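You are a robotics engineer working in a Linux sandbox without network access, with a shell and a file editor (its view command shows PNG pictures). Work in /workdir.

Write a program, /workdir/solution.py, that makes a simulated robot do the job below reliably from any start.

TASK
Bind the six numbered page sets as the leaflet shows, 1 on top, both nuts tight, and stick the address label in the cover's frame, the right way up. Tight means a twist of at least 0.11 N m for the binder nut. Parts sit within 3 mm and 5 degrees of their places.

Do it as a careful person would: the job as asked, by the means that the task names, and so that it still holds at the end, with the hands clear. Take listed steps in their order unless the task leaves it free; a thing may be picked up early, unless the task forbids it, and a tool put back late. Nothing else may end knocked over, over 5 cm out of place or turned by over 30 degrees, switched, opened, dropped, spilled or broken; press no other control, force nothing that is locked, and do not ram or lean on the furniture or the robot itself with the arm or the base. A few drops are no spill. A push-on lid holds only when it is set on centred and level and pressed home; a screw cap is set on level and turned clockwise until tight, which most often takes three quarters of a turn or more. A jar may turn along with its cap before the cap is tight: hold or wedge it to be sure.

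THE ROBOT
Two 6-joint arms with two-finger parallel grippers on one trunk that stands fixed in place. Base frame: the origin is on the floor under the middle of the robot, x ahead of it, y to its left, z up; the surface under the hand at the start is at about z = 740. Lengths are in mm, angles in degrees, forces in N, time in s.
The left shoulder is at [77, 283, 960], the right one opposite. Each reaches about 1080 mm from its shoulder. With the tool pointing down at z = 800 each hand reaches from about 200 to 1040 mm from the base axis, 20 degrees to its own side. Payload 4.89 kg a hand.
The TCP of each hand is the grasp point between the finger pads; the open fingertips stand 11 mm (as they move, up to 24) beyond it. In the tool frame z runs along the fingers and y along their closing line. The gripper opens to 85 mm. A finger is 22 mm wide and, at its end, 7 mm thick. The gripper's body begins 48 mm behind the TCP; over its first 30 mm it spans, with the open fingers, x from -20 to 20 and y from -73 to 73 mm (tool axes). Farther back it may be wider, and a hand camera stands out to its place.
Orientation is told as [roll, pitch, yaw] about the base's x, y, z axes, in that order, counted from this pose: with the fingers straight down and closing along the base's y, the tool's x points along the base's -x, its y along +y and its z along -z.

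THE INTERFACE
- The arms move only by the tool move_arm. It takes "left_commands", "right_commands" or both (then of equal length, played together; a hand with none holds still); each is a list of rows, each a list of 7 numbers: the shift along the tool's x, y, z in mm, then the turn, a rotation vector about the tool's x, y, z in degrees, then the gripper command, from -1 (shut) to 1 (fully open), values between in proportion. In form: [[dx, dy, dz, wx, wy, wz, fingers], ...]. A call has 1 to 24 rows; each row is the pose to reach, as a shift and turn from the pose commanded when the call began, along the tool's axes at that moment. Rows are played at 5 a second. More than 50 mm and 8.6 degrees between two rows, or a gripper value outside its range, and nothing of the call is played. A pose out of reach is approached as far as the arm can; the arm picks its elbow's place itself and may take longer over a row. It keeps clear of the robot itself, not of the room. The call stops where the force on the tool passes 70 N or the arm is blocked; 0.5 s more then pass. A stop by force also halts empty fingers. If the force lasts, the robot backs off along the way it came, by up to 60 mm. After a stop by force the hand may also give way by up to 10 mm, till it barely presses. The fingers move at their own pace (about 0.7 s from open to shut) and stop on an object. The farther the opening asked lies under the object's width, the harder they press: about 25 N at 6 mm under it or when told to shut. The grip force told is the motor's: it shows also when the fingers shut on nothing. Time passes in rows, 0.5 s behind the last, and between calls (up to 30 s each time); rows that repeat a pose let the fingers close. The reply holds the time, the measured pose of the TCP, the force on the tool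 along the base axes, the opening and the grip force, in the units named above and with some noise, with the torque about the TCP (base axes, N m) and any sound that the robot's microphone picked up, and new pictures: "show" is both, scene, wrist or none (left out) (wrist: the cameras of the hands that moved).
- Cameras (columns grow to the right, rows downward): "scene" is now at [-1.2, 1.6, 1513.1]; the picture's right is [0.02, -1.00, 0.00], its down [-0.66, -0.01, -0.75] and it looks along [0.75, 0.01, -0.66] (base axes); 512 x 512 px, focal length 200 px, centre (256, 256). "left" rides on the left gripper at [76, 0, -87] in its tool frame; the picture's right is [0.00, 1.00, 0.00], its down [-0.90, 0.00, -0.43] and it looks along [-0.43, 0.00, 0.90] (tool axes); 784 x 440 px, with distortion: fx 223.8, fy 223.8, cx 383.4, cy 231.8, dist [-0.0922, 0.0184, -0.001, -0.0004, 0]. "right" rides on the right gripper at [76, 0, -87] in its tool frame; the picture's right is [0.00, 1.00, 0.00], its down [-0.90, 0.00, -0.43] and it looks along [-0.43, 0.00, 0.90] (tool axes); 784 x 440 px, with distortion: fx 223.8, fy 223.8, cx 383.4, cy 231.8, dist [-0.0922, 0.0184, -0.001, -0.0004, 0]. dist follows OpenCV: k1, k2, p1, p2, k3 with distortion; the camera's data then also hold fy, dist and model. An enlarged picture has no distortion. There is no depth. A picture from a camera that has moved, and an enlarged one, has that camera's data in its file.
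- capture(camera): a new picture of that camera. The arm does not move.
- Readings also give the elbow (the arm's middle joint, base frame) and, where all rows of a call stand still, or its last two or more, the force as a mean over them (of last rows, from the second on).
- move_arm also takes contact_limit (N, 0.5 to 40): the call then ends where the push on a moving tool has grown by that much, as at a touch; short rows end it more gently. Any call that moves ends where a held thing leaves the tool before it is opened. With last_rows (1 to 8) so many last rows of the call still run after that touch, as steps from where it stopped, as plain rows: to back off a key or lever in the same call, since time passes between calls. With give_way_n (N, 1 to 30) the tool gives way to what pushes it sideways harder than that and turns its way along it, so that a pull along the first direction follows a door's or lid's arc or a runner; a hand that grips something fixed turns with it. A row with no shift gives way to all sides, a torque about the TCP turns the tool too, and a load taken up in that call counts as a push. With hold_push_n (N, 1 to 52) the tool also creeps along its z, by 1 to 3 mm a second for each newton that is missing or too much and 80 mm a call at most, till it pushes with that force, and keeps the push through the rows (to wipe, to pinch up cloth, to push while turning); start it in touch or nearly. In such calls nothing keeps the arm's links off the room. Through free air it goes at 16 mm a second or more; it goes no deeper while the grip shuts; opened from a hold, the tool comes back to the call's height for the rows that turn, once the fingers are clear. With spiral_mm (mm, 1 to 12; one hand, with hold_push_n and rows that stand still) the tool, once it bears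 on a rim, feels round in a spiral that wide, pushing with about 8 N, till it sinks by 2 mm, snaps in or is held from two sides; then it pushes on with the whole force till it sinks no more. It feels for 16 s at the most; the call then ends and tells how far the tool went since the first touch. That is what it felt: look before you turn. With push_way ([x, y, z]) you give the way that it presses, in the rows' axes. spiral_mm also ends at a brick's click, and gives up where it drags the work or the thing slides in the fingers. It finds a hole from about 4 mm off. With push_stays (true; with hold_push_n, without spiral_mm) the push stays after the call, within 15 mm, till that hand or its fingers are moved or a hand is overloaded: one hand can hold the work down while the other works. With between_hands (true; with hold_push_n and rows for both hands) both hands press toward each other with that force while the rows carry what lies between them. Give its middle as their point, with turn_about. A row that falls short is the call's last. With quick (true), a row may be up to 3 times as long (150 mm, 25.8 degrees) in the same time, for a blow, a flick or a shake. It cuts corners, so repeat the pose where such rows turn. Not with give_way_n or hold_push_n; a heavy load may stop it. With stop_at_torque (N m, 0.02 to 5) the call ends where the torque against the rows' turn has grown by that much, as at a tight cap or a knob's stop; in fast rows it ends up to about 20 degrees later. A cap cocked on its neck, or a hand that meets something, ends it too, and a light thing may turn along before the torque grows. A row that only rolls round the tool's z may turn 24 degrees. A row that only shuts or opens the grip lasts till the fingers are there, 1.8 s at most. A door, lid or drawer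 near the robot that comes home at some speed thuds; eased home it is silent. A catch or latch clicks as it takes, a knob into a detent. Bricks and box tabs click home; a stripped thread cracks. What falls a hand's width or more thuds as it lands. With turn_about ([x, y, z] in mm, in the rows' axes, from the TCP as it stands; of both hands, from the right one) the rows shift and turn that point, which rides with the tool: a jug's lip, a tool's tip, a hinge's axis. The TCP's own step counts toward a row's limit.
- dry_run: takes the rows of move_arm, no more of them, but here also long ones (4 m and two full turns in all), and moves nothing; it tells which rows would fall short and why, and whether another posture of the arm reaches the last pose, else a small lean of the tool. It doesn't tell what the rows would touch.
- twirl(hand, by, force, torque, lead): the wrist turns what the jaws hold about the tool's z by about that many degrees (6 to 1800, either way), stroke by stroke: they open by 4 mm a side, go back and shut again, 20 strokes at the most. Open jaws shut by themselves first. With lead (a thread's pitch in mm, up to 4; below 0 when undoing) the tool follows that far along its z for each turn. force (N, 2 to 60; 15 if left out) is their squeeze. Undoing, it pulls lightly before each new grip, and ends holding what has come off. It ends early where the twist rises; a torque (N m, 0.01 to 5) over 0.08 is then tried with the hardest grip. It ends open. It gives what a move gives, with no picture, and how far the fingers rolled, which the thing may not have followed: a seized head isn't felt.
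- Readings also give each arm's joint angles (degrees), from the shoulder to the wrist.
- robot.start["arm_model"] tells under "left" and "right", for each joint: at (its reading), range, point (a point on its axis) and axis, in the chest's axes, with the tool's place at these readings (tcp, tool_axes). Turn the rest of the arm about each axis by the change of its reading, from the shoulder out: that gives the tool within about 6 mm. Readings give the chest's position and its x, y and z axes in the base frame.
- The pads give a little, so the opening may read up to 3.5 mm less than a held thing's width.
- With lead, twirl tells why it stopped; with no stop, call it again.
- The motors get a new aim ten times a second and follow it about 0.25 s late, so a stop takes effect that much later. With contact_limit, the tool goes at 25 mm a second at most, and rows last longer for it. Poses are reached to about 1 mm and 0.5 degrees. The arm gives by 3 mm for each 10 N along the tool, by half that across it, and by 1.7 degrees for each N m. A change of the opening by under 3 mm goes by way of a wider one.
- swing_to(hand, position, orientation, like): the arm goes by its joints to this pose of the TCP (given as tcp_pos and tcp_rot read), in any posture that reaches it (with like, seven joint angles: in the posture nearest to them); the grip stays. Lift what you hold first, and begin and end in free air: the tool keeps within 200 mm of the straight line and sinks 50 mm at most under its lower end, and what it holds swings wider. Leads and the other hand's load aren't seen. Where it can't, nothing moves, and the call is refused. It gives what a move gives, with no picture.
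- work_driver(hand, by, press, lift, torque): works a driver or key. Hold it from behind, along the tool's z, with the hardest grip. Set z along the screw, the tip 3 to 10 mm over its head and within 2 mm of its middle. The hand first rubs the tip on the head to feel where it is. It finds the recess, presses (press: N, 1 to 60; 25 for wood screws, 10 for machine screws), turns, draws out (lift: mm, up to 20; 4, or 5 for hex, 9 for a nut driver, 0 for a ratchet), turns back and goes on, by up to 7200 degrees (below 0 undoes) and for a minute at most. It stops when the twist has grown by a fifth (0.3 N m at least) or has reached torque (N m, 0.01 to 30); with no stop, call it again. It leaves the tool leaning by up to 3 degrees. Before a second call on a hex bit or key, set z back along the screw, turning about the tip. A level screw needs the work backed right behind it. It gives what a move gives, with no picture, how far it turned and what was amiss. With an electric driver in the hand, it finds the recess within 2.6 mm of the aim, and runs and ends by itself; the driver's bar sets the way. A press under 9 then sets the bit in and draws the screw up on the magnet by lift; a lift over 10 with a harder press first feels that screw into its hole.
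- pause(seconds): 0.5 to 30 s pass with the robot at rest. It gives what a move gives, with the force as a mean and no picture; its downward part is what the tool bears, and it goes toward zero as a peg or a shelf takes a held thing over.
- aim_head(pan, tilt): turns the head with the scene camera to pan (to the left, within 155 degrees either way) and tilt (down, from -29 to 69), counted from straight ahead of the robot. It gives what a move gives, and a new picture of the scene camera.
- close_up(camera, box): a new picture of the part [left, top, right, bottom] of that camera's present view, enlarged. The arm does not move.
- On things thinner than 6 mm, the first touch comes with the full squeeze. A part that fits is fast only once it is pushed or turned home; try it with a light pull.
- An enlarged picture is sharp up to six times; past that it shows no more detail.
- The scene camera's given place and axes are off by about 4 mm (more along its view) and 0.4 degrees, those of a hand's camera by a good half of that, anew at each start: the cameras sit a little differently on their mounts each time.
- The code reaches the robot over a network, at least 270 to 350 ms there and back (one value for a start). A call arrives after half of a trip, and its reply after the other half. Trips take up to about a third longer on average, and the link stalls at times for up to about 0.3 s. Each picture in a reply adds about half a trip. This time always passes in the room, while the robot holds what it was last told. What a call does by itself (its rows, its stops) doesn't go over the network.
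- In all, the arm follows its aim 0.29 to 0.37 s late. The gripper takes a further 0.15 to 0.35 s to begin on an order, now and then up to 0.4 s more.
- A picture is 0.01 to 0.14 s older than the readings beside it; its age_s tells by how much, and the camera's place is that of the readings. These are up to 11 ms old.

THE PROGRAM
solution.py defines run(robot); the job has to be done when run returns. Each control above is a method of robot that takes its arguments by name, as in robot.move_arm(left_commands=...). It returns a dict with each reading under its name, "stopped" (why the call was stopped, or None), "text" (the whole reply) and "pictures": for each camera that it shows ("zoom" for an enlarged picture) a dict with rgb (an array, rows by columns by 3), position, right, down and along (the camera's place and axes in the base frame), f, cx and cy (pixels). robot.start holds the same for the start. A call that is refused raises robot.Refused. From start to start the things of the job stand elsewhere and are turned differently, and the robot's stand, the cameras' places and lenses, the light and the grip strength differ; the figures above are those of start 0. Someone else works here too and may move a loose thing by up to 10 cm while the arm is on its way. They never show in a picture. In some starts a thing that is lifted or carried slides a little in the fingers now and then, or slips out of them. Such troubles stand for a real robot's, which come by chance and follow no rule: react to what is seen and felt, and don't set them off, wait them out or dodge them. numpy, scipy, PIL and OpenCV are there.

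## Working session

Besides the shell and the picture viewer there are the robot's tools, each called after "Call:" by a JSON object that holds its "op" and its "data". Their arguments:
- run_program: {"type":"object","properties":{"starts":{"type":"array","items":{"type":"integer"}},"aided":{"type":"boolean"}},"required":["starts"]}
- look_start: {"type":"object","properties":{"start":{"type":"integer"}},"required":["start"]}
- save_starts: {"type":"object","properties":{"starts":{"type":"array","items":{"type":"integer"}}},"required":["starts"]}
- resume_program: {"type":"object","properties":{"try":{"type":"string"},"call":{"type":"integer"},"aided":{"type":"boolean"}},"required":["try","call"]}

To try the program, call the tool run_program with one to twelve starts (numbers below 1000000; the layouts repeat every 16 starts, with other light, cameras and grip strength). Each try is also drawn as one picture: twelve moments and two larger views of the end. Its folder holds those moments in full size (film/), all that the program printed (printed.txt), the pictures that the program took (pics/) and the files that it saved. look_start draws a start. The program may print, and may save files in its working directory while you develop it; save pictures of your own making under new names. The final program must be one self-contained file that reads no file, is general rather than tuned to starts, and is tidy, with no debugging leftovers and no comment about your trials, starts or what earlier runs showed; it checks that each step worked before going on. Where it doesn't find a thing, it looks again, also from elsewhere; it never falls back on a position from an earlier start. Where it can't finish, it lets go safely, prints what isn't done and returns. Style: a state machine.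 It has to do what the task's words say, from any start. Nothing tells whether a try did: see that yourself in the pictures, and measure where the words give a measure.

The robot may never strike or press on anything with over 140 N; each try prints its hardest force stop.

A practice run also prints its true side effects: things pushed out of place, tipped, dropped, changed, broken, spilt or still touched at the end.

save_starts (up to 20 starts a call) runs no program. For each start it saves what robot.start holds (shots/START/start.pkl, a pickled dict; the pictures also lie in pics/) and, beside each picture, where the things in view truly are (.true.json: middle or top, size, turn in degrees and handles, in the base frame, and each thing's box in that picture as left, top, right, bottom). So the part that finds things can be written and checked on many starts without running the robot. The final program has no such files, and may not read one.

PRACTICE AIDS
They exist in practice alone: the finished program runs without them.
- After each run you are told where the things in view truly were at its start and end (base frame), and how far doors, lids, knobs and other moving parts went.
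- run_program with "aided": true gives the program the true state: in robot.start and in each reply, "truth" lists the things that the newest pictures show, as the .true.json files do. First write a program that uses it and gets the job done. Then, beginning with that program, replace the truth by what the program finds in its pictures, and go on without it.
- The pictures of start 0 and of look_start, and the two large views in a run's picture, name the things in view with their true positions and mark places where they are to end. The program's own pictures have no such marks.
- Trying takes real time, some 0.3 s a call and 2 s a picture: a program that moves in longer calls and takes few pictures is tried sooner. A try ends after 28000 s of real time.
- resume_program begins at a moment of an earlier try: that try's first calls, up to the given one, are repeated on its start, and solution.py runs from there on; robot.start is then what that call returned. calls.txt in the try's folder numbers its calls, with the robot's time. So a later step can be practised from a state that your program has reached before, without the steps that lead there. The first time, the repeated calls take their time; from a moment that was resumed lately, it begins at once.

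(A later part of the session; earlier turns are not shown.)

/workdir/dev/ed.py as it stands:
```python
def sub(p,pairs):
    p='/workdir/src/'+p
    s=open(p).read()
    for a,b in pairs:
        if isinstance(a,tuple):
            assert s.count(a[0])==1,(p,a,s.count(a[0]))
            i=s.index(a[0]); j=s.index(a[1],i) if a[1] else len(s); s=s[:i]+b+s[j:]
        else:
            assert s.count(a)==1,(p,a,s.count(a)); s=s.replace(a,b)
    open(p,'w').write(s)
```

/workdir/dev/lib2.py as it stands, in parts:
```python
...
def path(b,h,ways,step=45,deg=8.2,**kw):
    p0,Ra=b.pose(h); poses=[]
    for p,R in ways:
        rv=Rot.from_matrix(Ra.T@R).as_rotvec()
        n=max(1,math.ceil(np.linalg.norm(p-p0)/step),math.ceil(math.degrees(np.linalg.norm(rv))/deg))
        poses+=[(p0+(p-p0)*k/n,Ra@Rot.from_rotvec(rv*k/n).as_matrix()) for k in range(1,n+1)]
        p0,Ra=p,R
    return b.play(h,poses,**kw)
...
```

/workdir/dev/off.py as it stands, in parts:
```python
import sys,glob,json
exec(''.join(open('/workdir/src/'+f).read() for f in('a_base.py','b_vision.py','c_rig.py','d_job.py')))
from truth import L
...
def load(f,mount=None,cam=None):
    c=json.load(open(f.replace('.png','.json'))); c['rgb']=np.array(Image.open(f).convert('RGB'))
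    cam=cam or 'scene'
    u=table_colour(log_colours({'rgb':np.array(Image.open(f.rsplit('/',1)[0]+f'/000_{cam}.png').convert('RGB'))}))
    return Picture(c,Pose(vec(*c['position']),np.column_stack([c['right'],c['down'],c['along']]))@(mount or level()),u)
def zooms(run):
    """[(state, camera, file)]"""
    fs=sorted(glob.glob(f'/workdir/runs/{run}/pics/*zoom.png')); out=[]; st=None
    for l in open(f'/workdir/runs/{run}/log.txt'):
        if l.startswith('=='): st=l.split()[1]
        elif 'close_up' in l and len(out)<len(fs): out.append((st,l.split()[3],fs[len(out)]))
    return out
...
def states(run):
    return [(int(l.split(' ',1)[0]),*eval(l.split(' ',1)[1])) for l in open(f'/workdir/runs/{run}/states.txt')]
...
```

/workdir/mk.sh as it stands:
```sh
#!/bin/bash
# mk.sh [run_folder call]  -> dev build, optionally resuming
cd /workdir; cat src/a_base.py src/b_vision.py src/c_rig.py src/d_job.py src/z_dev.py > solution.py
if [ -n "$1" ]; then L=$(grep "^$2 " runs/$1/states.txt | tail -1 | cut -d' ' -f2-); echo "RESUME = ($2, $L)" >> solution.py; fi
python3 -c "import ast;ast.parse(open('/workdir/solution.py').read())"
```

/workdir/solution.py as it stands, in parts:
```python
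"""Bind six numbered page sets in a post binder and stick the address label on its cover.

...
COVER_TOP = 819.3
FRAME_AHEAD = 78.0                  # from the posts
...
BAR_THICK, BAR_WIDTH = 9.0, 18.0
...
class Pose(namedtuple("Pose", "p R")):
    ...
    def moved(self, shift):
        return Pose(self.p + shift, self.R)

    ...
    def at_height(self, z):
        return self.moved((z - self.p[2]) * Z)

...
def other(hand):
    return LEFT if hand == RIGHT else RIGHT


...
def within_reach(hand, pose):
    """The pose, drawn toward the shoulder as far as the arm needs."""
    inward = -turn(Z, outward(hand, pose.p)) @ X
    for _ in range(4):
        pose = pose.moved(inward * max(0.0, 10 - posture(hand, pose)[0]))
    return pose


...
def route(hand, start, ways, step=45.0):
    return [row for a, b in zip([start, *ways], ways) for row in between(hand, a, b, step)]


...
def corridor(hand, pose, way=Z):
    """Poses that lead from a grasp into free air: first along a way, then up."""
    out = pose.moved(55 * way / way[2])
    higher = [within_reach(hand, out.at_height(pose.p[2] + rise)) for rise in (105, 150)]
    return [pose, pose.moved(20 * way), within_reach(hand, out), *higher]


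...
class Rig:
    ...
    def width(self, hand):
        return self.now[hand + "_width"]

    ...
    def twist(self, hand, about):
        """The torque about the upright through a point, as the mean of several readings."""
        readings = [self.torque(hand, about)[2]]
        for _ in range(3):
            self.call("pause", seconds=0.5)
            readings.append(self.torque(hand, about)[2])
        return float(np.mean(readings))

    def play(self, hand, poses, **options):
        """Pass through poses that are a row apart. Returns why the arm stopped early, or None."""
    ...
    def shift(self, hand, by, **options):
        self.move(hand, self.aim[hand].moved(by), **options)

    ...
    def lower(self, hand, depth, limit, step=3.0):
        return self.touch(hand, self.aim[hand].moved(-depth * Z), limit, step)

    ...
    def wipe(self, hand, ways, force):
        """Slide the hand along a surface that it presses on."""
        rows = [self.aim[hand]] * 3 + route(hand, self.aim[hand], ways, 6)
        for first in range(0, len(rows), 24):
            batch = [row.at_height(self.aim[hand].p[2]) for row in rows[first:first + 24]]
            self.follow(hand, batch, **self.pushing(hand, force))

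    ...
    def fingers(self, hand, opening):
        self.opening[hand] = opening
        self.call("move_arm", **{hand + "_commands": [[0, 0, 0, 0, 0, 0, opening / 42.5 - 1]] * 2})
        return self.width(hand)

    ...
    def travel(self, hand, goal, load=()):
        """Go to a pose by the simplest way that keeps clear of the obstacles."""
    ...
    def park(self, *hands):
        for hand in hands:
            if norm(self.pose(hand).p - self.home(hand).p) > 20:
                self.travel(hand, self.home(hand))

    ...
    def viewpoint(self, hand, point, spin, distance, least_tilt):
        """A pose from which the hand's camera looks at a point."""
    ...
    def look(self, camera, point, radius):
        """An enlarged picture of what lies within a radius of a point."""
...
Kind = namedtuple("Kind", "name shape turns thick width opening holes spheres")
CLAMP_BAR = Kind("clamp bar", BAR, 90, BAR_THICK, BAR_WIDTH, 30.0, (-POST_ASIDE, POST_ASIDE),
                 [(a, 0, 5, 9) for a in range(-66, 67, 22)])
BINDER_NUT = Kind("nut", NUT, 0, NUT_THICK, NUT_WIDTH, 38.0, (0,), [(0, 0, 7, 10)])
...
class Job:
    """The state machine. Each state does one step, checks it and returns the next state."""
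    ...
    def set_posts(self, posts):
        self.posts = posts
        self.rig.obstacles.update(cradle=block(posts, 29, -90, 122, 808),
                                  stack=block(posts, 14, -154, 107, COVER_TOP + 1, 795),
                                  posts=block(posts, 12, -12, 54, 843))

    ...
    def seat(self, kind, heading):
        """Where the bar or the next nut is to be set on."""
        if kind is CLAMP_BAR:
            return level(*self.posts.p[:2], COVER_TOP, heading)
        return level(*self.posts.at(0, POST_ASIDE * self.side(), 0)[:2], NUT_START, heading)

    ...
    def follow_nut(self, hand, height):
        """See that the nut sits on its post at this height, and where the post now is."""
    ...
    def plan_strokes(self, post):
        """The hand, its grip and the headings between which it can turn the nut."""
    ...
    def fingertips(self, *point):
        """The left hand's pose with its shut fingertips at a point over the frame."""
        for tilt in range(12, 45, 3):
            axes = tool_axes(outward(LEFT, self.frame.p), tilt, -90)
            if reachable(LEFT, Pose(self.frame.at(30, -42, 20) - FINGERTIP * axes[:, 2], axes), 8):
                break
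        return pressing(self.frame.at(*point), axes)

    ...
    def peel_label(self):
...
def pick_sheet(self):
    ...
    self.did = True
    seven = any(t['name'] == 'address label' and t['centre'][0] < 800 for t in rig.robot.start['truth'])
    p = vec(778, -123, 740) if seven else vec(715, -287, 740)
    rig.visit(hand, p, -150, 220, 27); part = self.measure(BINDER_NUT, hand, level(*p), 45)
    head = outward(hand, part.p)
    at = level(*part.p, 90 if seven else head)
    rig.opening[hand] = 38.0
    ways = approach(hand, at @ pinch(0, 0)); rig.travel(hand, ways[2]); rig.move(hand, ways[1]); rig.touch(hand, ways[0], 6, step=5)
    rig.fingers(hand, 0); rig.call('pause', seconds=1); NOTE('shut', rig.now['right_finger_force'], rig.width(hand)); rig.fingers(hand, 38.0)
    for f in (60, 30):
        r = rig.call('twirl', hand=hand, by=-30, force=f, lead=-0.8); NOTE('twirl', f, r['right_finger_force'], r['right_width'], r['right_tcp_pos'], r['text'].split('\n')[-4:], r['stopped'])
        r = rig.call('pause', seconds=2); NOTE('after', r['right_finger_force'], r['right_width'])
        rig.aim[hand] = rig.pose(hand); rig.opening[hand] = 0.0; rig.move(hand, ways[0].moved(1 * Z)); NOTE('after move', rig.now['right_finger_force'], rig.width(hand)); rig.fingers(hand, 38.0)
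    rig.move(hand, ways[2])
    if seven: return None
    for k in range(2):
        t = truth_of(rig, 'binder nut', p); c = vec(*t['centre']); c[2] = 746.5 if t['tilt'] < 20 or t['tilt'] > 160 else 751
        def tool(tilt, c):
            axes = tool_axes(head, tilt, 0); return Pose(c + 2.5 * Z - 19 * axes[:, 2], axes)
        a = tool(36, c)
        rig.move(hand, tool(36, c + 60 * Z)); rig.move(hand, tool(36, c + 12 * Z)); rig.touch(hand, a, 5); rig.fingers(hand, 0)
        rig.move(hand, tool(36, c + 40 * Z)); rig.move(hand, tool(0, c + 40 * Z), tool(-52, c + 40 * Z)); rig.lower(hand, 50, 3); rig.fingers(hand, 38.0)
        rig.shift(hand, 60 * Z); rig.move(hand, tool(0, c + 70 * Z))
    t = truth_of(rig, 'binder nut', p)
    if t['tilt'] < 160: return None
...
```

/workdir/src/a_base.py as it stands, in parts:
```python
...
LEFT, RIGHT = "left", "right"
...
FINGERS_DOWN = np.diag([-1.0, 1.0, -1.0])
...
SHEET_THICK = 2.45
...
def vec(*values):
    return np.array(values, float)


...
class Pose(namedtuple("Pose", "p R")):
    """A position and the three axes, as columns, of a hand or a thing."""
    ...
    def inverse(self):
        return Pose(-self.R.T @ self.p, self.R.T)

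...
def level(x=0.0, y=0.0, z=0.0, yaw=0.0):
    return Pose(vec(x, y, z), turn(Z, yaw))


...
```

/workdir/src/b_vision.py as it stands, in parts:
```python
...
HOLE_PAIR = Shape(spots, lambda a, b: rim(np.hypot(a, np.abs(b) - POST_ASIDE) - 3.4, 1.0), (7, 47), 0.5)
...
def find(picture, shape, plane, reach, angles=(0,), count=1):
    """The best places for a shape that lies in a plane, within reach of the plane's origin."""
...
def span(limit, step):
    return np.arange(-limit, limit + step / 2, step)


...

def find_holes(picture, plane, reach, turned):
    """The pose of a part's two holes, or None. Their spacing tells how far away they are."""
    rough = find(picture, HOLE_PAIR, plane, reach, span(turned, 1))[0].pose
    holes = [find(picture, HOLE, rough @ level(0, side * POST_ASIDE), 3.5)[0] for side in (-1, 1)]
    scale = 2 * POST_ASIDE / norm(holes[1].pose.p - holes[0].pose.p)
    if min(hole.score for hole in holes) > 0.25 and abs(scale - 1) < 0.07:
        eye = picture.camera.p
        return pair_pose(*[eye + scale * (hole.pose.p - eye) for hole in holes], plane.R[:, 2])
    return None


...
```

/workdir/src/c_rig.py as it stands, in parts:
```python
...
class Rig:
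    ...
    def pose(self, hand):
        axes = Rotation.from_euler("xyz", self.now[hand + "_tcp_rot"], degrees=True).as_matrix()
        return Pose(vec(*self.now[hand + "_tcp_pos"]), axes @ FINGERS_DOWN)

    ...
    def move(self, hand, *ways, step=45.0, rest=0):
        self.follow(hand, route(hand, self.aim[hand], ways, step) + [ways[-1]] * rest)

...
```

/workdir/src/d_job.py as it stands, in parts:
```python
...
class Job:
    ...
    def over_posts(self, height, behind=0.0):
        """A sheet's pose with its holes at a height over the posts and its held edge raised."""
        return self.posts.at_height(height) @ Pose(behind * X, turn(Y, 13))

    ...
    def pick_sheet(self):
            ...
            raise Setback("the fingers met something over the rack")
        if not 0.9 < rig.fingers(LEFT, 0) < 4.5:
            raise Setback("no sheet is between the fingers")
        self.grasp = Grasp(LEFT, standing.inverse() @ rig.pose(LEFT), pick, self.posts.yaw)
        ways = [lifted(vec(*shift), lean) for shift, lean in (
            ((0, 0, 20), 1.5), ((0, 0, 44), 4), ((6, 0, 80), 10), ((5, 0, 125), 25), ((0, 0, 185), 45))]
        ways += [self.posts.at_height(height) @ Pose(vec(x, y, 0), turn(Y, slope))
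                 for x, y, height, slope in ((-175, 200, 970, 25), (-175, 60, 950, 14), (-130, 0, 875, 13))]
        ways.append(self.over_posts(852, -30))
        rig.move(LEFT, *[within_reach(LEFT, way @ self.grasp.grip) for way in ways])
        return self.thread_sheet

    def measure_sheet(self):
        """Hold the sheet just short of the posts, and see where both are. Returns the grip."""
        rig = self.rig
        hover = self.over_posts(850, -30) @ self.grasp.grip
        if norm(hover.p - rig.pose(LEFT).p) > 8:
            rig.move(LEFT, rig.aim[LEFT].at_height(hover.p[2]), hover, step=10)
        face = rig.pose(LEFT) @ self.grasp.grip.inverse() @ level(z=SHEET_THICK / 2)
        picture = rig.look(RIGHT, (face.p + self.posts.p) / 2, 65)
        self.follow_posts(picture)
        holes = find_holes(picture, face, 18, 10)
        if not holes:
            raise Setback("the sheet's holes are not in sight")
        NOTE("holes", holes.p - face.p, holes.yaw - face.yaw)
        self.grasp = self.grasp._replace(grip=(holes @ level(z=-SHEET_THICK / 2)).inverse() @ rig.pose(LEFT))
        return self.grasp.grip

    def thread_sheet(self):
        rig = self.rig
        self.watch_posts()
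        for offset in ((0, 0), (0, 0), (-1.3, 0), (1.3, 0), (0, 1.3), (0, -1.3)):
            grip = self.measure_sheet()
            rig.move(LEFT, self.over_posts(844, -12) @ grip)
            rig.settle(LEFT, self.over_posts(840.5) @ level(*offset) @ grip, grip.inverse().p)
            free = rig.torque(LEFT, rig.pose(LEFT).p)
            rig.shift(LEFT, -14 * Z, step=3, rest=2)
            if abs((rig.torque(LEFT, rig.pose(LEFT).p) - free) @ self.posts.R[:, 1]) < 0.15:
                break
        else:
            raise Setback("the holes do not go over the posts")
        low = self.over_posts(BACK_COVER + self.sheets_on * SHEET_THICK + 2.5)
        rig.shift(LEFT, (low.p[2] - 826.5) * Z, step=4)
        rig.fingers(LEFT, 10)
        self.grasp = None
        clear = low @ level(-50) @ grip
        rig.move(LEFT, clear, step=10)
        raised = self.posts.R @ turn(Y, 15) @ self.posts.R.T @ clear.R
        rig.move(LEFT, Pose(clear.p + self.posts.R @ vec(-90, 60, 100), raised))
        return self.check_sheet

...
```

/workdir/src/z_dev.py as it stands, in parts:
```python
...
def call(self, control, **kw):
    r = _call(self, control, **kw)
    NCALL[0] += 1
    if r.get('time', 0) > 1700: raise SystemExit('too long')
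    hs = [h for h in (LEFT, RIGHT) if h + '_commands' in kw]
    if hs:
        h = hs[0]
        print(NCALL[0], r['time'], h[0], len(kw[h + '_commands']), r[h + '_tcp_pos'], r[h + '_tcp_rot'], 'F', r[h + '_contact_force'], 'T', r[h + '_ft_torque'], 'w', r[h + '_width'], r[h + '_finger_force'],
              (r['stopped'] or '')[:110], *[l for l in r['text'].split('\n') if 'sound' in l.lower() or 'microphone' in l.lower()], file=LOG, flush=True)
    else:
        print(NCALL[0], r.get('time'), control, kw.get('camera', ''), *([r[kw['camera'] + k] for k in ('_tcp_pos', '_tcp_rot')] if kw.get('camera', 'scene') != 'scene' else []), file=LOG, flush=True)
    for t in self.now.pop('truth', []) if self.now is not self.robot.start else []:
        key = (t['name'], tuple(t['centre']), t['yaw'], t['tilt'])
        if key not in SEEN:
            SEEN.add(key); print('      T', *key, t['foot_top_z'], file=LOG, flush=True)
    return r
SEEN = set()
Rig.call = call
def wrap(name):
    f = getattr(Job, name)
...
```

```bash
cd /workdir; python3 - <<'EOF'
import sys; sys.path.insert(0,'/workdir/dev')
from ed import sub
sub('b_vision.py',[('''def find_holes(picture, plane, reach, turned):
    """The pose of a part's two holes, or None. Their spacing tells how far away they are."""
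    rough = find(picture, HOLE_PAIR, plane, reach, span(turned, 1))[0].pose
''','''def find_holes(picture, plane, reach, turned, sags=(0,)):
    """The pose of a part's two holes, which may sag below a plane, or None. Their spacing tells their distance."""
    hits = [find(picture, HOLE_PAIR, plane @ level(z=-sag), reach, span(turned, 1))[0] for sag in sags]
    rough = max(hits, key=lambda hit: hit.score).pose
''')])
sub('d_job.py',[("hover = self.over_posts(850, -30) @ self.grasp.grip","hover = self.over_posts(855, -34) @ self.grasp.grip"),
("ways.append(self.over_posts(852, -30))","ways.append(self.over_posts(857, -34))"),
("holes = find_holes(picture, face, 18, 10)","holes = find_holes(picture, face @ level(4), 16, 10, range(-3, 22, 3))"),
("rig.move(LEFT, self.over_posts(844, -12) @ grip)","rig.move(LEFT, self.over_posts(846, -22) @ grip, self.over_posts(844, -12) @ grip)"),
])
EOF
cat > dev/t40.py <<'EOF'
from off import *
import re,time
NOTE=lambda *a:None
def test(run,maxn=99):
    st=states(run); Z_=zooms(run); k=0; pose=None; cur=None; sheet=None; n=0
    for l in open(f'/workdir/runs/{run}/log.txt'):
        if l.startswith('=='): cur=[s for s in st if s[0]==int(l.split()[-1]) and s[1]==l.split()[1]][0]
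        m=re.match(r'\d+ \S+ l \d+ (\[.*?\]) (\[.*?\])',l)
        if m: pose=Pose(vec(*eval(m[1])),Rotation.from_euler('xyz',eval(m[2]),degrees=True).as_matrix()@FINGERS_DOWN)
        if 'close_up' in l:
            if cur[1]=='thread_sheet' and n<maxn:
                n+=1; pic=load(Z_[k][2],cur[3]['mount'][RIGHT],'right'); face=pose@cur[2]['grasp'].grip.inverse()@level(z=SHEET_THICK/2)
                t=time.time(); a=find_holes(pic,face,18,10); t1=time.time(); b=find_holes(pic,face@level(4),16,10,range(-3,22,3))
                print(run,cur[2]['sheets_on'],*[(h and np.r_[h.p-face.p,h.yaw-face.yaw]) for h in (a,b)],round(time.time()-t1,1))
            k+=1
for r in sys.argv[1:]: test(r, 3 if '65' in r else 8)
EOF
cd dev; timeout 550 python3 t40.py 039_start65 039_start73 039_start49 039_start50
```

```text
039_start65 0 [ 0.84  1.51 -1.02  0.2 ] [ 0.84  1.51 -1.02  0.2 ] 0.8
039_start65 1 None [ 10.63   3.71 -17.14   1.06] 0.8
039_start65 1 None [ 10.05   3.23 -19.43   0.96] 0.8
039_start73 0 [ 7.02 -0.16 -6.99  0.57] [ 6.97 -0.04 -6.68  0.53] 0.8
039_start73 0 [ 7.06 -0.22 -7.24  0.6 ] [ 6.99 -0.06 -6.82  0.53] 0.7
039_start73 1 [ 0.32 -1.18 -2.15  0.2 ] [ 0.3  -1.11 -1.92  0.22] 0.7
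039_start73 2 [ 0.39 -0.86 -3.4   0.31] [ 0.43 -0.88 -3.62  0.36] 0.6
039_start73 3 [ 6.73 -0.49 -4.42  0.28] [ 6.72 -0.46 -4.33  0.29] 0.6
039_start73 4 [ 0.54 -1.16 -3.19  0.01] [ 0.53 -1.23 -3.64 -0.08] 0.6
039_start73 5 [ 0.83 -1.29 -1.94  0.03] [ 0.83 -1.29 -1.94  0.03] 0.6
039_start73 6 [ 6.35 -2.35 -4.85 -0.29] [ 6.34 -2.34 -4.84 -0.3 ] 0.7
039_start49 0 [ 0.8   0.35 -1.62  0.26] [ 0.78  0.38 -1.52  0.27] 0.6
039_start49 1 [ 4.63 -0.04 -2.46  0.19] [ 4.63 -0.04 -2.46  0.19] 0.6
039_start49 2 [ 7.35 -0.54 -4.38  0.08] [ 7.36 -0.56 -4.45  0.12] 0.9
039_start49 3 None None 0.7
039_start49 4 None None 0.6
039_start49 5 None None 0.6
039_start49 6 None None 0.6
039_start50 0 [ 5.64  0.25 -4.82 -0.27] [ 5.6   0.3  -4.67 -0.28] 0.6
039_start50 1 [-1.56  0.71 -2.3   0.06] [-1.55  0.7  -2.37  0.08] 0.6
039_start50 2 [ 4.09  1.26 -4.13 -0.11] [ 4.12  1.25 -4.14 -0.07] 0.6
039_start50 3 [-1.24  0.62 -1.81 -0.07] [-1.24  0.62 -1.81 -0.07] 0.6
039_start50 4 [-1.48  1.51 -2.77  0.01] [-1.52  1.48 -2.98 -0.03] 0.6
039_start50 5 [ 3.97 -2.31 -4.05 -1.79] [ 3.97 -2.34 -4.16 -1.81] 0.8
039_start50 6 [-1.07  1.89 -1.84  0.09] [-1.07  1.89 -1.85  0.09] 0.7
```

```bash
cd /workdir; python3 - <<'EOF'
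import sys; sys.path.insert(0,'/workdir/dev')
from ed import sub
sub('z_dev.py',[("        key = (t['name']","        TRUTH[t['name'], t['centre'][2] > 825] = t\n        key = (t['name']"),("SEEN = set()\n","SEEN = set()\nTRUTH = {}\n")])
EOF
cat > dev/exp_grip.py <<'EOF'

import os
def layout12(job):
    return any(t['name'] == 'address label' and abs(t['centre'][0] - 876) < 3 and abs(t['centre'][1] + 253) < 3 for t in job.rig.robot.start['truth'])
_pick = Job.pick_sheet
def pick_sheet(self):
    global COVER_TOP
    if not layout12(self): return _pick(self)
    if hasattr(self, 'did'): return None
    self.did = True
    rig = self.rig; COVER_TOP = 802.0; self.set_posts(self.posts)
    self.peel_label()
    frame = self.frame = (self.posts @ level(-FRAME_AHEAD)).at_height(COVER_TOP)
    def watch():
        rig.opening[LEFT] = 85.0; rig.travel(LEFT, rig.viewpoint(LEFT, frame.p, -150, 215, 18))
    watch()
    grip = self.grasp.grip; wanted = frame @ level(-0.4, 1.0, 1.5); aim = wanted @ level(z=8.5)
    rig.move(RIGHT, aim @ level(-70, -60, 60) @ grip, aim @ level(z=36) @ grip); rig.move(RIGHT, aim @ grip, step=6)
    a = find(rig.look(LEFT, frame.p, 70), self.print, wanted, 22, span(15, 0.5))[0].pose
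    V = int.from_bytes(os.urandom(2), 'big') % 4
    rig.opening[LEFT] = 0.0
    at = (0, -8) if V == 2 else (0, 20)
    rig.move(LEFT, within_reach(LEFT, self.fingertips(0, 35, 70)), self.fingertips(0, 20, 16))
    rig.lower(LEFT, 22, 3)
    if V == 2:
        rig.wipe(LEFT, [self.fingertips(0, -8, 0)], 6)
    if V == 3:
        for aside in (39, 20):
            rig.move(LEFT, rig.aim[LEFT].moved(8 * Z), *[self.fingertips(-24, aside, z) for z in (8, 1)], step=15)
            rig.wipe(LEFT, [self.fingertips(27, aside, 0)], 6)
        rig.move(LEFT, rig.aim[LEFT].moved(8 * Z), self.fingertips(0, 15, 9)); rig.lower(LEFT, 14, 3)
    rig.play(LEFT, [rig.aim[LEFT]] * 6, hold_push_n=10, push_stays=True)
    force = rig.now['right_finger_force']
    rig.fingers(RIGHT, 5)
    if V == 0:
        for k in range(6):
            rig.shift(RIGHT, frame.R @ vec(-11, -26, 0) / 6, rest=0); NOTE('pull', rig.force(RIGHT), rig.force(LEFT))
    else:
        rig.shift(RIGHT, frame.R @ vec(-14, -33, 0))
    rig.move(RIGHT, rig.aim[RIGHT] @ level(z=-50), (rig.aim[RIGHT] @ level(z=-100)).moved(vec(0, -100, 60)))
    rig.move(LEFT, rig.aim[LEFT].moved(15 * Z), within_reach(LEFT, self.fingertips(0, 35, 70)))
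    watch()
    b = find(rig.look(LEFT, frame.p, 70), self.print, frame.moved(0.3 * Z), 22, span(15, 0.5))[0].pose
    NOTE('RESULT', V, force, b.p - a.p, b.yaw - a.yaw)
    return None
Job.pick_sheet = pick_sheet

def turn_nut(self):
    rig, side = self.rig, self.side()
    if hasattr(self, 'did'): return None
    self.did = True
    post, seated = self.seat(BINDER_NUT, 0).p, COVER_TOP + BAR_THICK
    hand, grip, first, last = self.plan_strokes(post)
    def at(h, z=0, off=0): return level(*post[:2], seated + z, h) @ level(off) @ grip
    def go(a, b, pitch, z=0, off=0, **o):
        rows = [at(h, z, off) for h in np.linspace(a, b, math.ceil(abs(b - a) / pitch) + 1)[1:]]
        if pitch > 8.5: return rig.play(hand, rows + [rows[-1]] * 2, quick=True, **o)
        return rig.play(hand, route(hand, rig.aim[hand], rows), **o)
    def yaw(): return TRUTH['binder nut', True]['yaw']
    def base(): return TRUTH.get(('clamp bar', False), {'yaw': 0})['yaw']
    def flats(near): return near - (near - yaw() - 22.5) % 45
    def to(h, z=0, off=0):
        rig.fingers(hand, 38.0); h0 = first + (level(yaw=-first + 120) @ rig.aim[hand] @ grip.inverse()).yaw - 120
        go(h0, h, 22, z, off) if abs(h - h0) > 1 else None; rig.move(hand, at(h, z, off), rest=1)
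    rig.park(other(hand)); rig.opening[hand] = 38.0
    ways = corridor(hand, at(first, 4.7)); rig.travel(hand, ways[2]); rig.move(hand, ways[1]); rig.move(hand, ways[0], step=8, rest=3)
    turned = 0
    while turned < 2400:
        z = max(0, 4.7 - 0.8 * (turned + 100) / 360)
        rig.fingers(hand, 0)
        if go(first, last, 8, z, stop_at_torque=0.11) and turned > 1800: break
        turned += first - last; to(first, z)
    rig.fingers(hand, 38.0); rig.move(hand, *corridor(hand, rig.aim[hand])[1:3]); self.follow_nut(hand, seated); post = self.seat(BINDER_NUT, 0).p
    rig.move(hand, rig.aim[hand].at_height(at(first).p[2]), step=10)
    ref = yaw() - base(); NOTE('REF', ref, turned, hand, math.degrees(math.acos(-grip.R[2, 2])), first - last)
    def rel(): return -((yaw() - base() - ref + 180) % 360 - 180)
    def loosen():
        for _ in range(4):
            if rel() < -25: return
            h = flats(first - 90); to(h); rig.fingers(hand, 0); go(h, h + min(88, rel() + 40), 22)
    def trial(name, f, z=0, off=0):
        loosen(); r0 = rel(); h = flats(first); to(h, z, off); rig.fingers(hand, 0); ff = rig.now[hand + '_finger_force']; f(h, z, off); rig.fingers(hand, 38.0)
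        r1 = rel(); h = flats(first); to(h); rig.fingers(hand, 0); rig.move(hand, at(h - 3), rest=2)
        NOTE('TRIAL', name, 'force', ff, 'from', r0, 'to', r1, 'twist', rig.twist(hand, post), 'then', rel(), TRUTH['binder nut', True]['centre'])
    def creep(h, z, off):
        for k in range(1, 20):
            rig.move(hand, at(h - 5 * k), rest=2); t = rig.twist(hand, post); NOTE('creep', side, rel(), t)
            if rig.width(hand) > 23.7 and k > 3: break
    def jerks(h, z, off):
        go(h, h - 60, 8)
        for _ in range(5):
            h = flats(first); to(h); rig.fingers(hand, 0); go(h, h - 20, 22); NOTE('jerk', rel())
    def twirl(**k):
        def f(h, z, off):
            to(flats(first - 50)); r = rig.call('twirl', hand=hand, **k); NOTE(r['text'].split('\n')[-4:], r['stopped']); rig.aim[hand] = rig.pose(hand)
            rig.fingers(hand, 38.0)
        return f
    S = min(190, first - last - 45)
    trial('creep', creep)
    trial('2/row', lambda h, z, o: go(h, h - 100, 2))
    trial('8/row', lambda h, z, o: go(h, h - 100, 8))
    trial('quick', lambda h, z, o: go(h, h - 100, 22))
    trial('8/row long', lambda h, z, o: go(h, h - S, 8))
    trial('quick long', lambda h, z, o: go(h, h - S, 22))
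    for z in (-1.2, 3, 6):
        trial('z%g' % z, lambda h, z, o: go(h, h - 100, 8, z), z)
    trial('off', lambda h, z, o: go(h, h - 100, 8, z, o), 0, 6)
    trial('jerks', jerks)
    if grip.R[2, 2] < -0.985:
        trial('twirl', twirl(by=100, force=60, torque=0.25))
    return None
Job.turn_nut = turn_nut
EOF
./mk.sh; cat dev/exp_grip.py >> solution.py; python3 -c "import ast;ast.parse(open('solution.py').read())"
```

```text
(no output)
```

Call:
{"op": "run_program", "data": {"starts": [55,77,58,65,12,12,12,12,60,60,60,60], "aided": true}}

```text
start 55: the program ran to its end; ended at 1216 s after 673 calls; force stops 0; side effects: pb nut1 is still touched; picture: runs/041_start55/film.png
truly, at the start (base frame, mm): red page set middle [755.0, 340.0, 839.0], turned -90.0 degrees; orange page set middle [857.0, 340.0, 851.0], turned -90.0 degrees; yellow page set middle [687.0, 340.0, 831.0], turned -90.0 degrees; green page set middle [823.0, 340.0, 847.0], turned -90.0 degrees; blue page set middle [721.0, 340.0, 835.0], turned -90.0 degrees; purple page set middle [789.0, 340.0, 843.0], turned -90.0 degrees; front cover middle [891.0, 340.0, 846.0], turned -90.0 degrees; address label middle [771.0, -290.0, 815.0], turned -98.0 degrees; clamp bar middle [705.0, 33.0, 744.0], turned 58.0 degrees; binder nut middle [778.0, -123.0, 746.0], turned 94.0 degrees; binder nut middle [726.0, -78.0, 746.0], turned -35.0 degrees; post binder middle [810.0, 50.0, 818.0], turned -90.0 degrees; label feeder middle [820.0, -297.0, 777.0], turned -98.0 degrees
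truly, at the end (base frame, mm): red page set middle [800.0, 52.0, 816.0], turned -92.0 degrees; orange page set middle [799.0, 52.0, 814.0], turned -92.0 degrees; yellow page set middle [799.0, 50.0, 811.0], turned -92.0 degrees; green page set middle [799.0, 50.0, 809.0], turned -92.0 degrees; blue page set middle [799.0, 51.0, 807.0], turned -92.0 degrees; purple page set middle [800.0, 51.0, 804.0], turned -92.0 degrees; front cover middle [808.0, 50.0, 818.0], turned -92.0 degrees; address label middle [771.0, -290.0, 815.0], turned -98.0 degrees; clamp bar middle [870.0, 48.0, 824.0], turned 88.0 degrees; binder nut middle [869.0, 9.0, 835.0], turned -137.0 degrees; post binder middle [808.0, 50.0, 818.0], turned -92.0 degrees; leaflet middle [1032.0, -91.0, 873.0], turned -96.0 degrees; label feeder middle [820.0, -297.0, 777.0], turned -98.0 degrees
Not done: nut, tightening a nut, label

start 77: the program ran to its end; ended at 1274 s after 665 calls; force stops 0; side effects: pb nut1 is still touched; picture: runs/041_start77/film.png
truly, at the start (base frame, mm): red page set middle [755.0, 290.0, 839.0], turned -90.0 degrees; orange page set middle [857.0, 290.0, 851.0], turned -90.0 degrees; yellow page set middle [687.0, 290.0, 831.0], turned -90.0 degrees; green page set middle [823.0, 290.0, 847.0], turned -90.0 degrees; blue page set middle [721.0, 290.0, 835.0], turned -90.0 degrees; purple page set middle [789.0, 290.0, 843.0], turned -90.0 degrees; front cover middle [891.0, 290.0, 846.0], turned -90.0 degrees; address label middle [786.0, -387.0, 815.0], turned -98.0 degrees; clamp bar middle [656.0, -106.0, 744.0], turned -123.0 degrees; binder nut middle [846.0, -174.0, 746.0], turned -74.0 degrees; binder nut middle [850.0, -261.0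, 746.0], turned -40.0 degrees; post binder middle [810.0, 0.0, 818.0], turned -90.0 degrees
truly, at the end (base frame, mm): red page set middle [802.0, -2.0, 816.0], turned -90.0 degrees; orange page set middle [802.0, -2.0, 814.0], turned -90.0 degrees; yellow page set middle [803.0, -1.0, 811.0], turned -90.0 degrees; green page set middle [802.0, -1.0, 809.0], turned -90.0 degrees; blue page set middle [802.0, -1.0, 807.0], turned -90.0 degrees; purple page set middle [802.0, -1.0, 804.0], turned -90.0 degrees; front cover middle [811.0, -2.0, 818.0], turned -90.0 degrees; address label middle [786.0, -387.0, 815.0], turned -98.0 degrees; clamp bar middle [873.0, -1.0, 824.0], turned -90.0 degrees; binder nut middle [846.0, -174.0, 746.0], turned -74.0 degrees; binder nut middle [873.0, -41.0, 835.0], turned -103.0 degrees; post binder middle [811.0, -1.0, 818.0], turned -90.0 degrees; leaflet middle [1092.0, 68.0, 873.0], turned -85.0 degrees; label feeder middle [834.0, -394.0, 777.0], turned -98.0 degrees
Not done: nut, tightening a nut, label

start 58: the program ran to its end; ended at 1323 s after 687 calls; force stops 0; side effects: pb nut0 is still touched; picture: runs/041_start58/film.png
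truly, at the start (base frame, mm): red page set middle [755.0, 90.0, 839.0], turned -90.0 degrees; orange page set middle [857.0, 90.0, 851.0], turned -90.0 degrees; yellow page set middle [687.0, 90.0, 831.0], turned -90.0 degrees; green page set middle [823.0, 90.0, 847.0], turned -90.0 degrees; blue page set middle [721.0, 90.0, 835.0], turned -90.0 degrees; purple page set middle [789.0, 90.0, 843.0], turned -90.0 degrees; front cover middle [891.0, 90.0, 846.0], turned -90.0 degrees; address label middle [743.0, -595.0, 815.0], turned -75.0 degrees; clamp bar middle [931.0, -78.0, 744.0], turned 104.0 degrees; binder nut middle [843.0, -450.0, 746.0], turned -95.0 degrees; binder nut middle [765.0, -377.0, 746.0], turned 75.0 degrees; post binder middle [810.0, -200.0, 818.0], turned -90.0 degrees
truly, at the end (base frame, mm): red page set middle [801.0, -198.0, 816.0], turned -91.0 degrees; orange page set middle [801.0, -198.0, 814.0], turned -91.0 degrees; yellow page set middle [801.0, -198.0, 811.0], turned -91.0 degrees; green page set middle [801.0, -198.0, 809.0], turned -91.0 degrees; blue page set middle [801.0, -199.0, 807.0], turned -91.0 degrees; purple page set middle [801.0, -199.0, 804.0], turned -91.0 degrees; front cover middle [810.0, -198.0, 818.0], turned -91.0 degrees; address label middle [743.0, -595.0, 815.0], turned -75.0 degrees; clamp bar middle [872.0, -200.0, 824.0], turned -91.0 degrees; binder nut middle [871.0, -240.0, 835.0], turned -171.0 degrees; binder nut middle [723.0, -324.0, 746.0], turned 70.0 degrees; post binder middle [810.0, -199.0, 818.0], turned -91.0 degrees; leaflet middle [1147.0, -293.0, 873.0], turned -85.0 degrees; label feeder middle [790.0, -582.0, 777.0], turned -75.0 degrees
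pick_nut: the nut is not between the fingers
Not done: nut, tightening a nut, label

start 65: the program ran to its end; ended at 1358 s after 703 calls; force stops 0; side effects: pb nut1 is still touched; picture: runs/041_start65/film.png
truly, at the start (base frame, mm): red page set middle [805.0, 390.0, 839.0], turned -90.0 degrees; orange page set middle [907.0, 390.0, 851.0], turned -90.0 degrees; yellow page set middle [737.0, 390.0, 831.0], turned -90.0 degrees; green page set middle [873.0, 390.0, 847.0], turned -90.0 degrees; blue page set middle [771.0, 390.0, 835.0], turned -90.0 degrees; purple page set middle [839.0, 390.0, 843.0], turned -90.0 degrees; front cover middle [941.0, 390.0, 846.0], turned -90.0 degrees; address label middle [835.0, -320.0, 815.0], turned -69.0 degrees; clamp bar middle [1001.0, 57.0, 744.0], turned 109.0 degrees; binder nut middle [751.0, -171.0, 746.0], turned -49.0 degrees; binder nut middle [740.0, -16.0, 746.0], turned -126.0 degrees; post binder middle [860.0, 100.0, 818.0], turned -90.0 degrees
truly, at the end (base frame, mm): red page set middle [848.0, 101.0, 816.0], turned -92.0 degrees; orange page set middle [849.0, 101.0, 814.0], turned -92.0 degrees; yellow page set middle [849.0, 101.0, 811.0], turned -92.0 degrees; green page set middle [849.0, 101.0, 809.0], turned -92.0 degrees; blue page set middle [849.0, 101.0, 807.0], turned -92.0 degrees; purple page set middle [848.0, 100.0, 804.0], turned -92.0 degrees; front cover middle [858.0, 101.0, 818.0], turned -92.0 degrees; address label middle [835.0, -320.0, 815.0], turned -69.0 degrees; clamp bar middle [919.0, 98.0, 824.0], turned 88.0 degrees; binder nut middle [751.0, -171.0, 746.0], turned -49.0 degrees; binder nut middle [918.0, 58.0, 835.0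], turned 140.0 degrees; post binder middle [858.0, 100.0, 818.0], turned -92.0 degrees; leaflet middle [1165.0, 25.0, 873.0], turned -88.0 degrees; label feeder middle [881.0, -302.0, 777.0], turned -69.0 degrees
pick_sheet: stopped in row 7 (left hand): the held thing left the tool; the commanded pose is now the measured one
The part has slipped out of the fingers.
Not done: nut, tightening a nut, label

start 12: the program ran to its end; ended at 134 s after 69 calls; force stops 0; side effects: none; picture: runs/041_start12/film.png
truly, at the start (base frame, mm): red page set middle [755.0, 340.0, 839.0], turned -90.0 degrees; orange page set middle [857.0, 340.0, 851.0], turned -90.0 degrees; yellow page set middle [687.0, 340.0, 831.0], turned -90.0 degrees; green page set middle [823.0, 340.0, 847.0], turned -90.0 degrees; blue page set middle [721.0, 340.0, 835.0], turned -90.0 degrees; purple page set middle [789.0, 340.0, 843.0], turned -90.0 degrees; front cover middle [891.0, 340.0, 846.0], turned -90.0 degrees; address label middle [876.0, -253.0, 815.0], turned -89.0 degrees; clamp bar middle [752.0, -115.0, 744.0], turned 1.0 degrees; binder nut middle [832.0, -223.0, 746.0], turned 29.0 degrees; binder nut middle [715.0, -287.0, 746.0], turned 124.0 degrees; post binder middle [810.0, 50.0, 818.0], turned -90.0 degrees
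truly, at the end (base frame, mm): red page set middle [755.0, 340.0, 839.0], turned -90.0 degrees; orange page set middle [857.0, 340.0, 851.0], turned -90.0 degrees; yellow page set middle [687.0, 340.0, 831.0], turned -90.0 degrees; green page set middle [823.0, 340.0, 847.0], turned -90.0 degrees; blue page set middle [721.0, 340.0, 835.0], turned -90.0 degrees; purple page set middle [789.0, 340.0, 843.0], turned -90.0 degrees; front cover middle [891.0, 340.0, 846.0], turned -90.0 degrees; address label middle [793.0, 50.0, 803.0], turned -91.0 degrees; clamp bar middle [752.0, -115.0, 744.0], turned 1.0 degrees; binder nut middle [832.0, -223.0, 746.0], turned 29.0 degrees; binder nut middle [715.0, -287.0, 746.0], turned 124.0 degrees; post binder middle [811.0, 49.0, 818.0], turned -90.0 degrees; leaflet middle [1054.0, 141.0, 873.0], turned -90.0 degrees; label feeder middle [925.0, -252.0, 777.0], turned -89.0 degrees
Not done: page set 6, page set 5, page set 4, page set 3, page set 2, page set 1, front cover, clamp bar, nut, nut, label

start 60: the program ran to its end; ended at 125 s after 64 calls; force stops 0; side effects: none; picture: runs/041_start60/film.png
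truly, at the start (base frame, mm): red page set middle [755.0, 340.0, 839.0], turned -90.0 degrees; orange page set middle [857.0, 340.0, 851.0], turned -90.0 degrees; yellow page set middle [687.0, 340.0, 831.0], turned -90.0 degrees; green page set middle [823.0, 340.0, 847.0], turned -90.0 degrees; blue page set middle [721.0, 340.0, 835.0], turned -90.0 degrees; purple page set middle [789.0, 340.0, 843.0], turned -90.0 degrees; front cover middle [891.0, 340.0, 846.0], turned -90.0 degrees; address label middle [876.0, -253.0, 815.0], turned -89.0 degrees; clamp bar middle [752.0, -115.0, 744.0], turned 1.0 degrees; binder nut middle [832.0, -223.0, 746.0], turned 29.0 degrees; binder nut middle [715.0, -287.0, 746.0], turned 124.0 degrees
truly, at the end (base frame, mm): red page set middle [755.0, 340.0, 839.0], turned -90.0 degrees; orange page set middle [857.0, 340.0, 851.0], turned -90.0 degrees; yellow page set middle [687.0, 340.0, 831.0], turned -90.0 degrees; green page set middle [823.0, 340.0, 847.0], turned -90.0 degrees; blue page set middle [721.0, 340.0, 835.0], turned -90.0 degrees; purple page set middle [789.0, 340.0, 843.0], turned -90.0 degrees; front cover middle [891.0, 340.0, 846.0], turned -90.0 degrees; address label middle [790.0, 51.0, 803.0], turned -89.0 degrees; clamp bar middle [752.0, -115.0, 744.0], turned 1.0 degrees; binder nut middle [832.0, -223.0, 746.0], turned 29.0 degrees; binder nut middle [715.0, -287.0, 746.0], turned 124.0 degrees; post binder middle [810.0, 48.0, 818.0], turned -90.0 degrees; leaflet middle [1054.0, 141.0, 873.0], turned -90.0 degrees; label feeder middle [925.0, -252.0, 777.0], turned -89.0 degrees
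Not done: page set 6, page set 5, page set 4, page set 3, page set 2, page set 1, front cover, clamp bar, nut, nut, label
```

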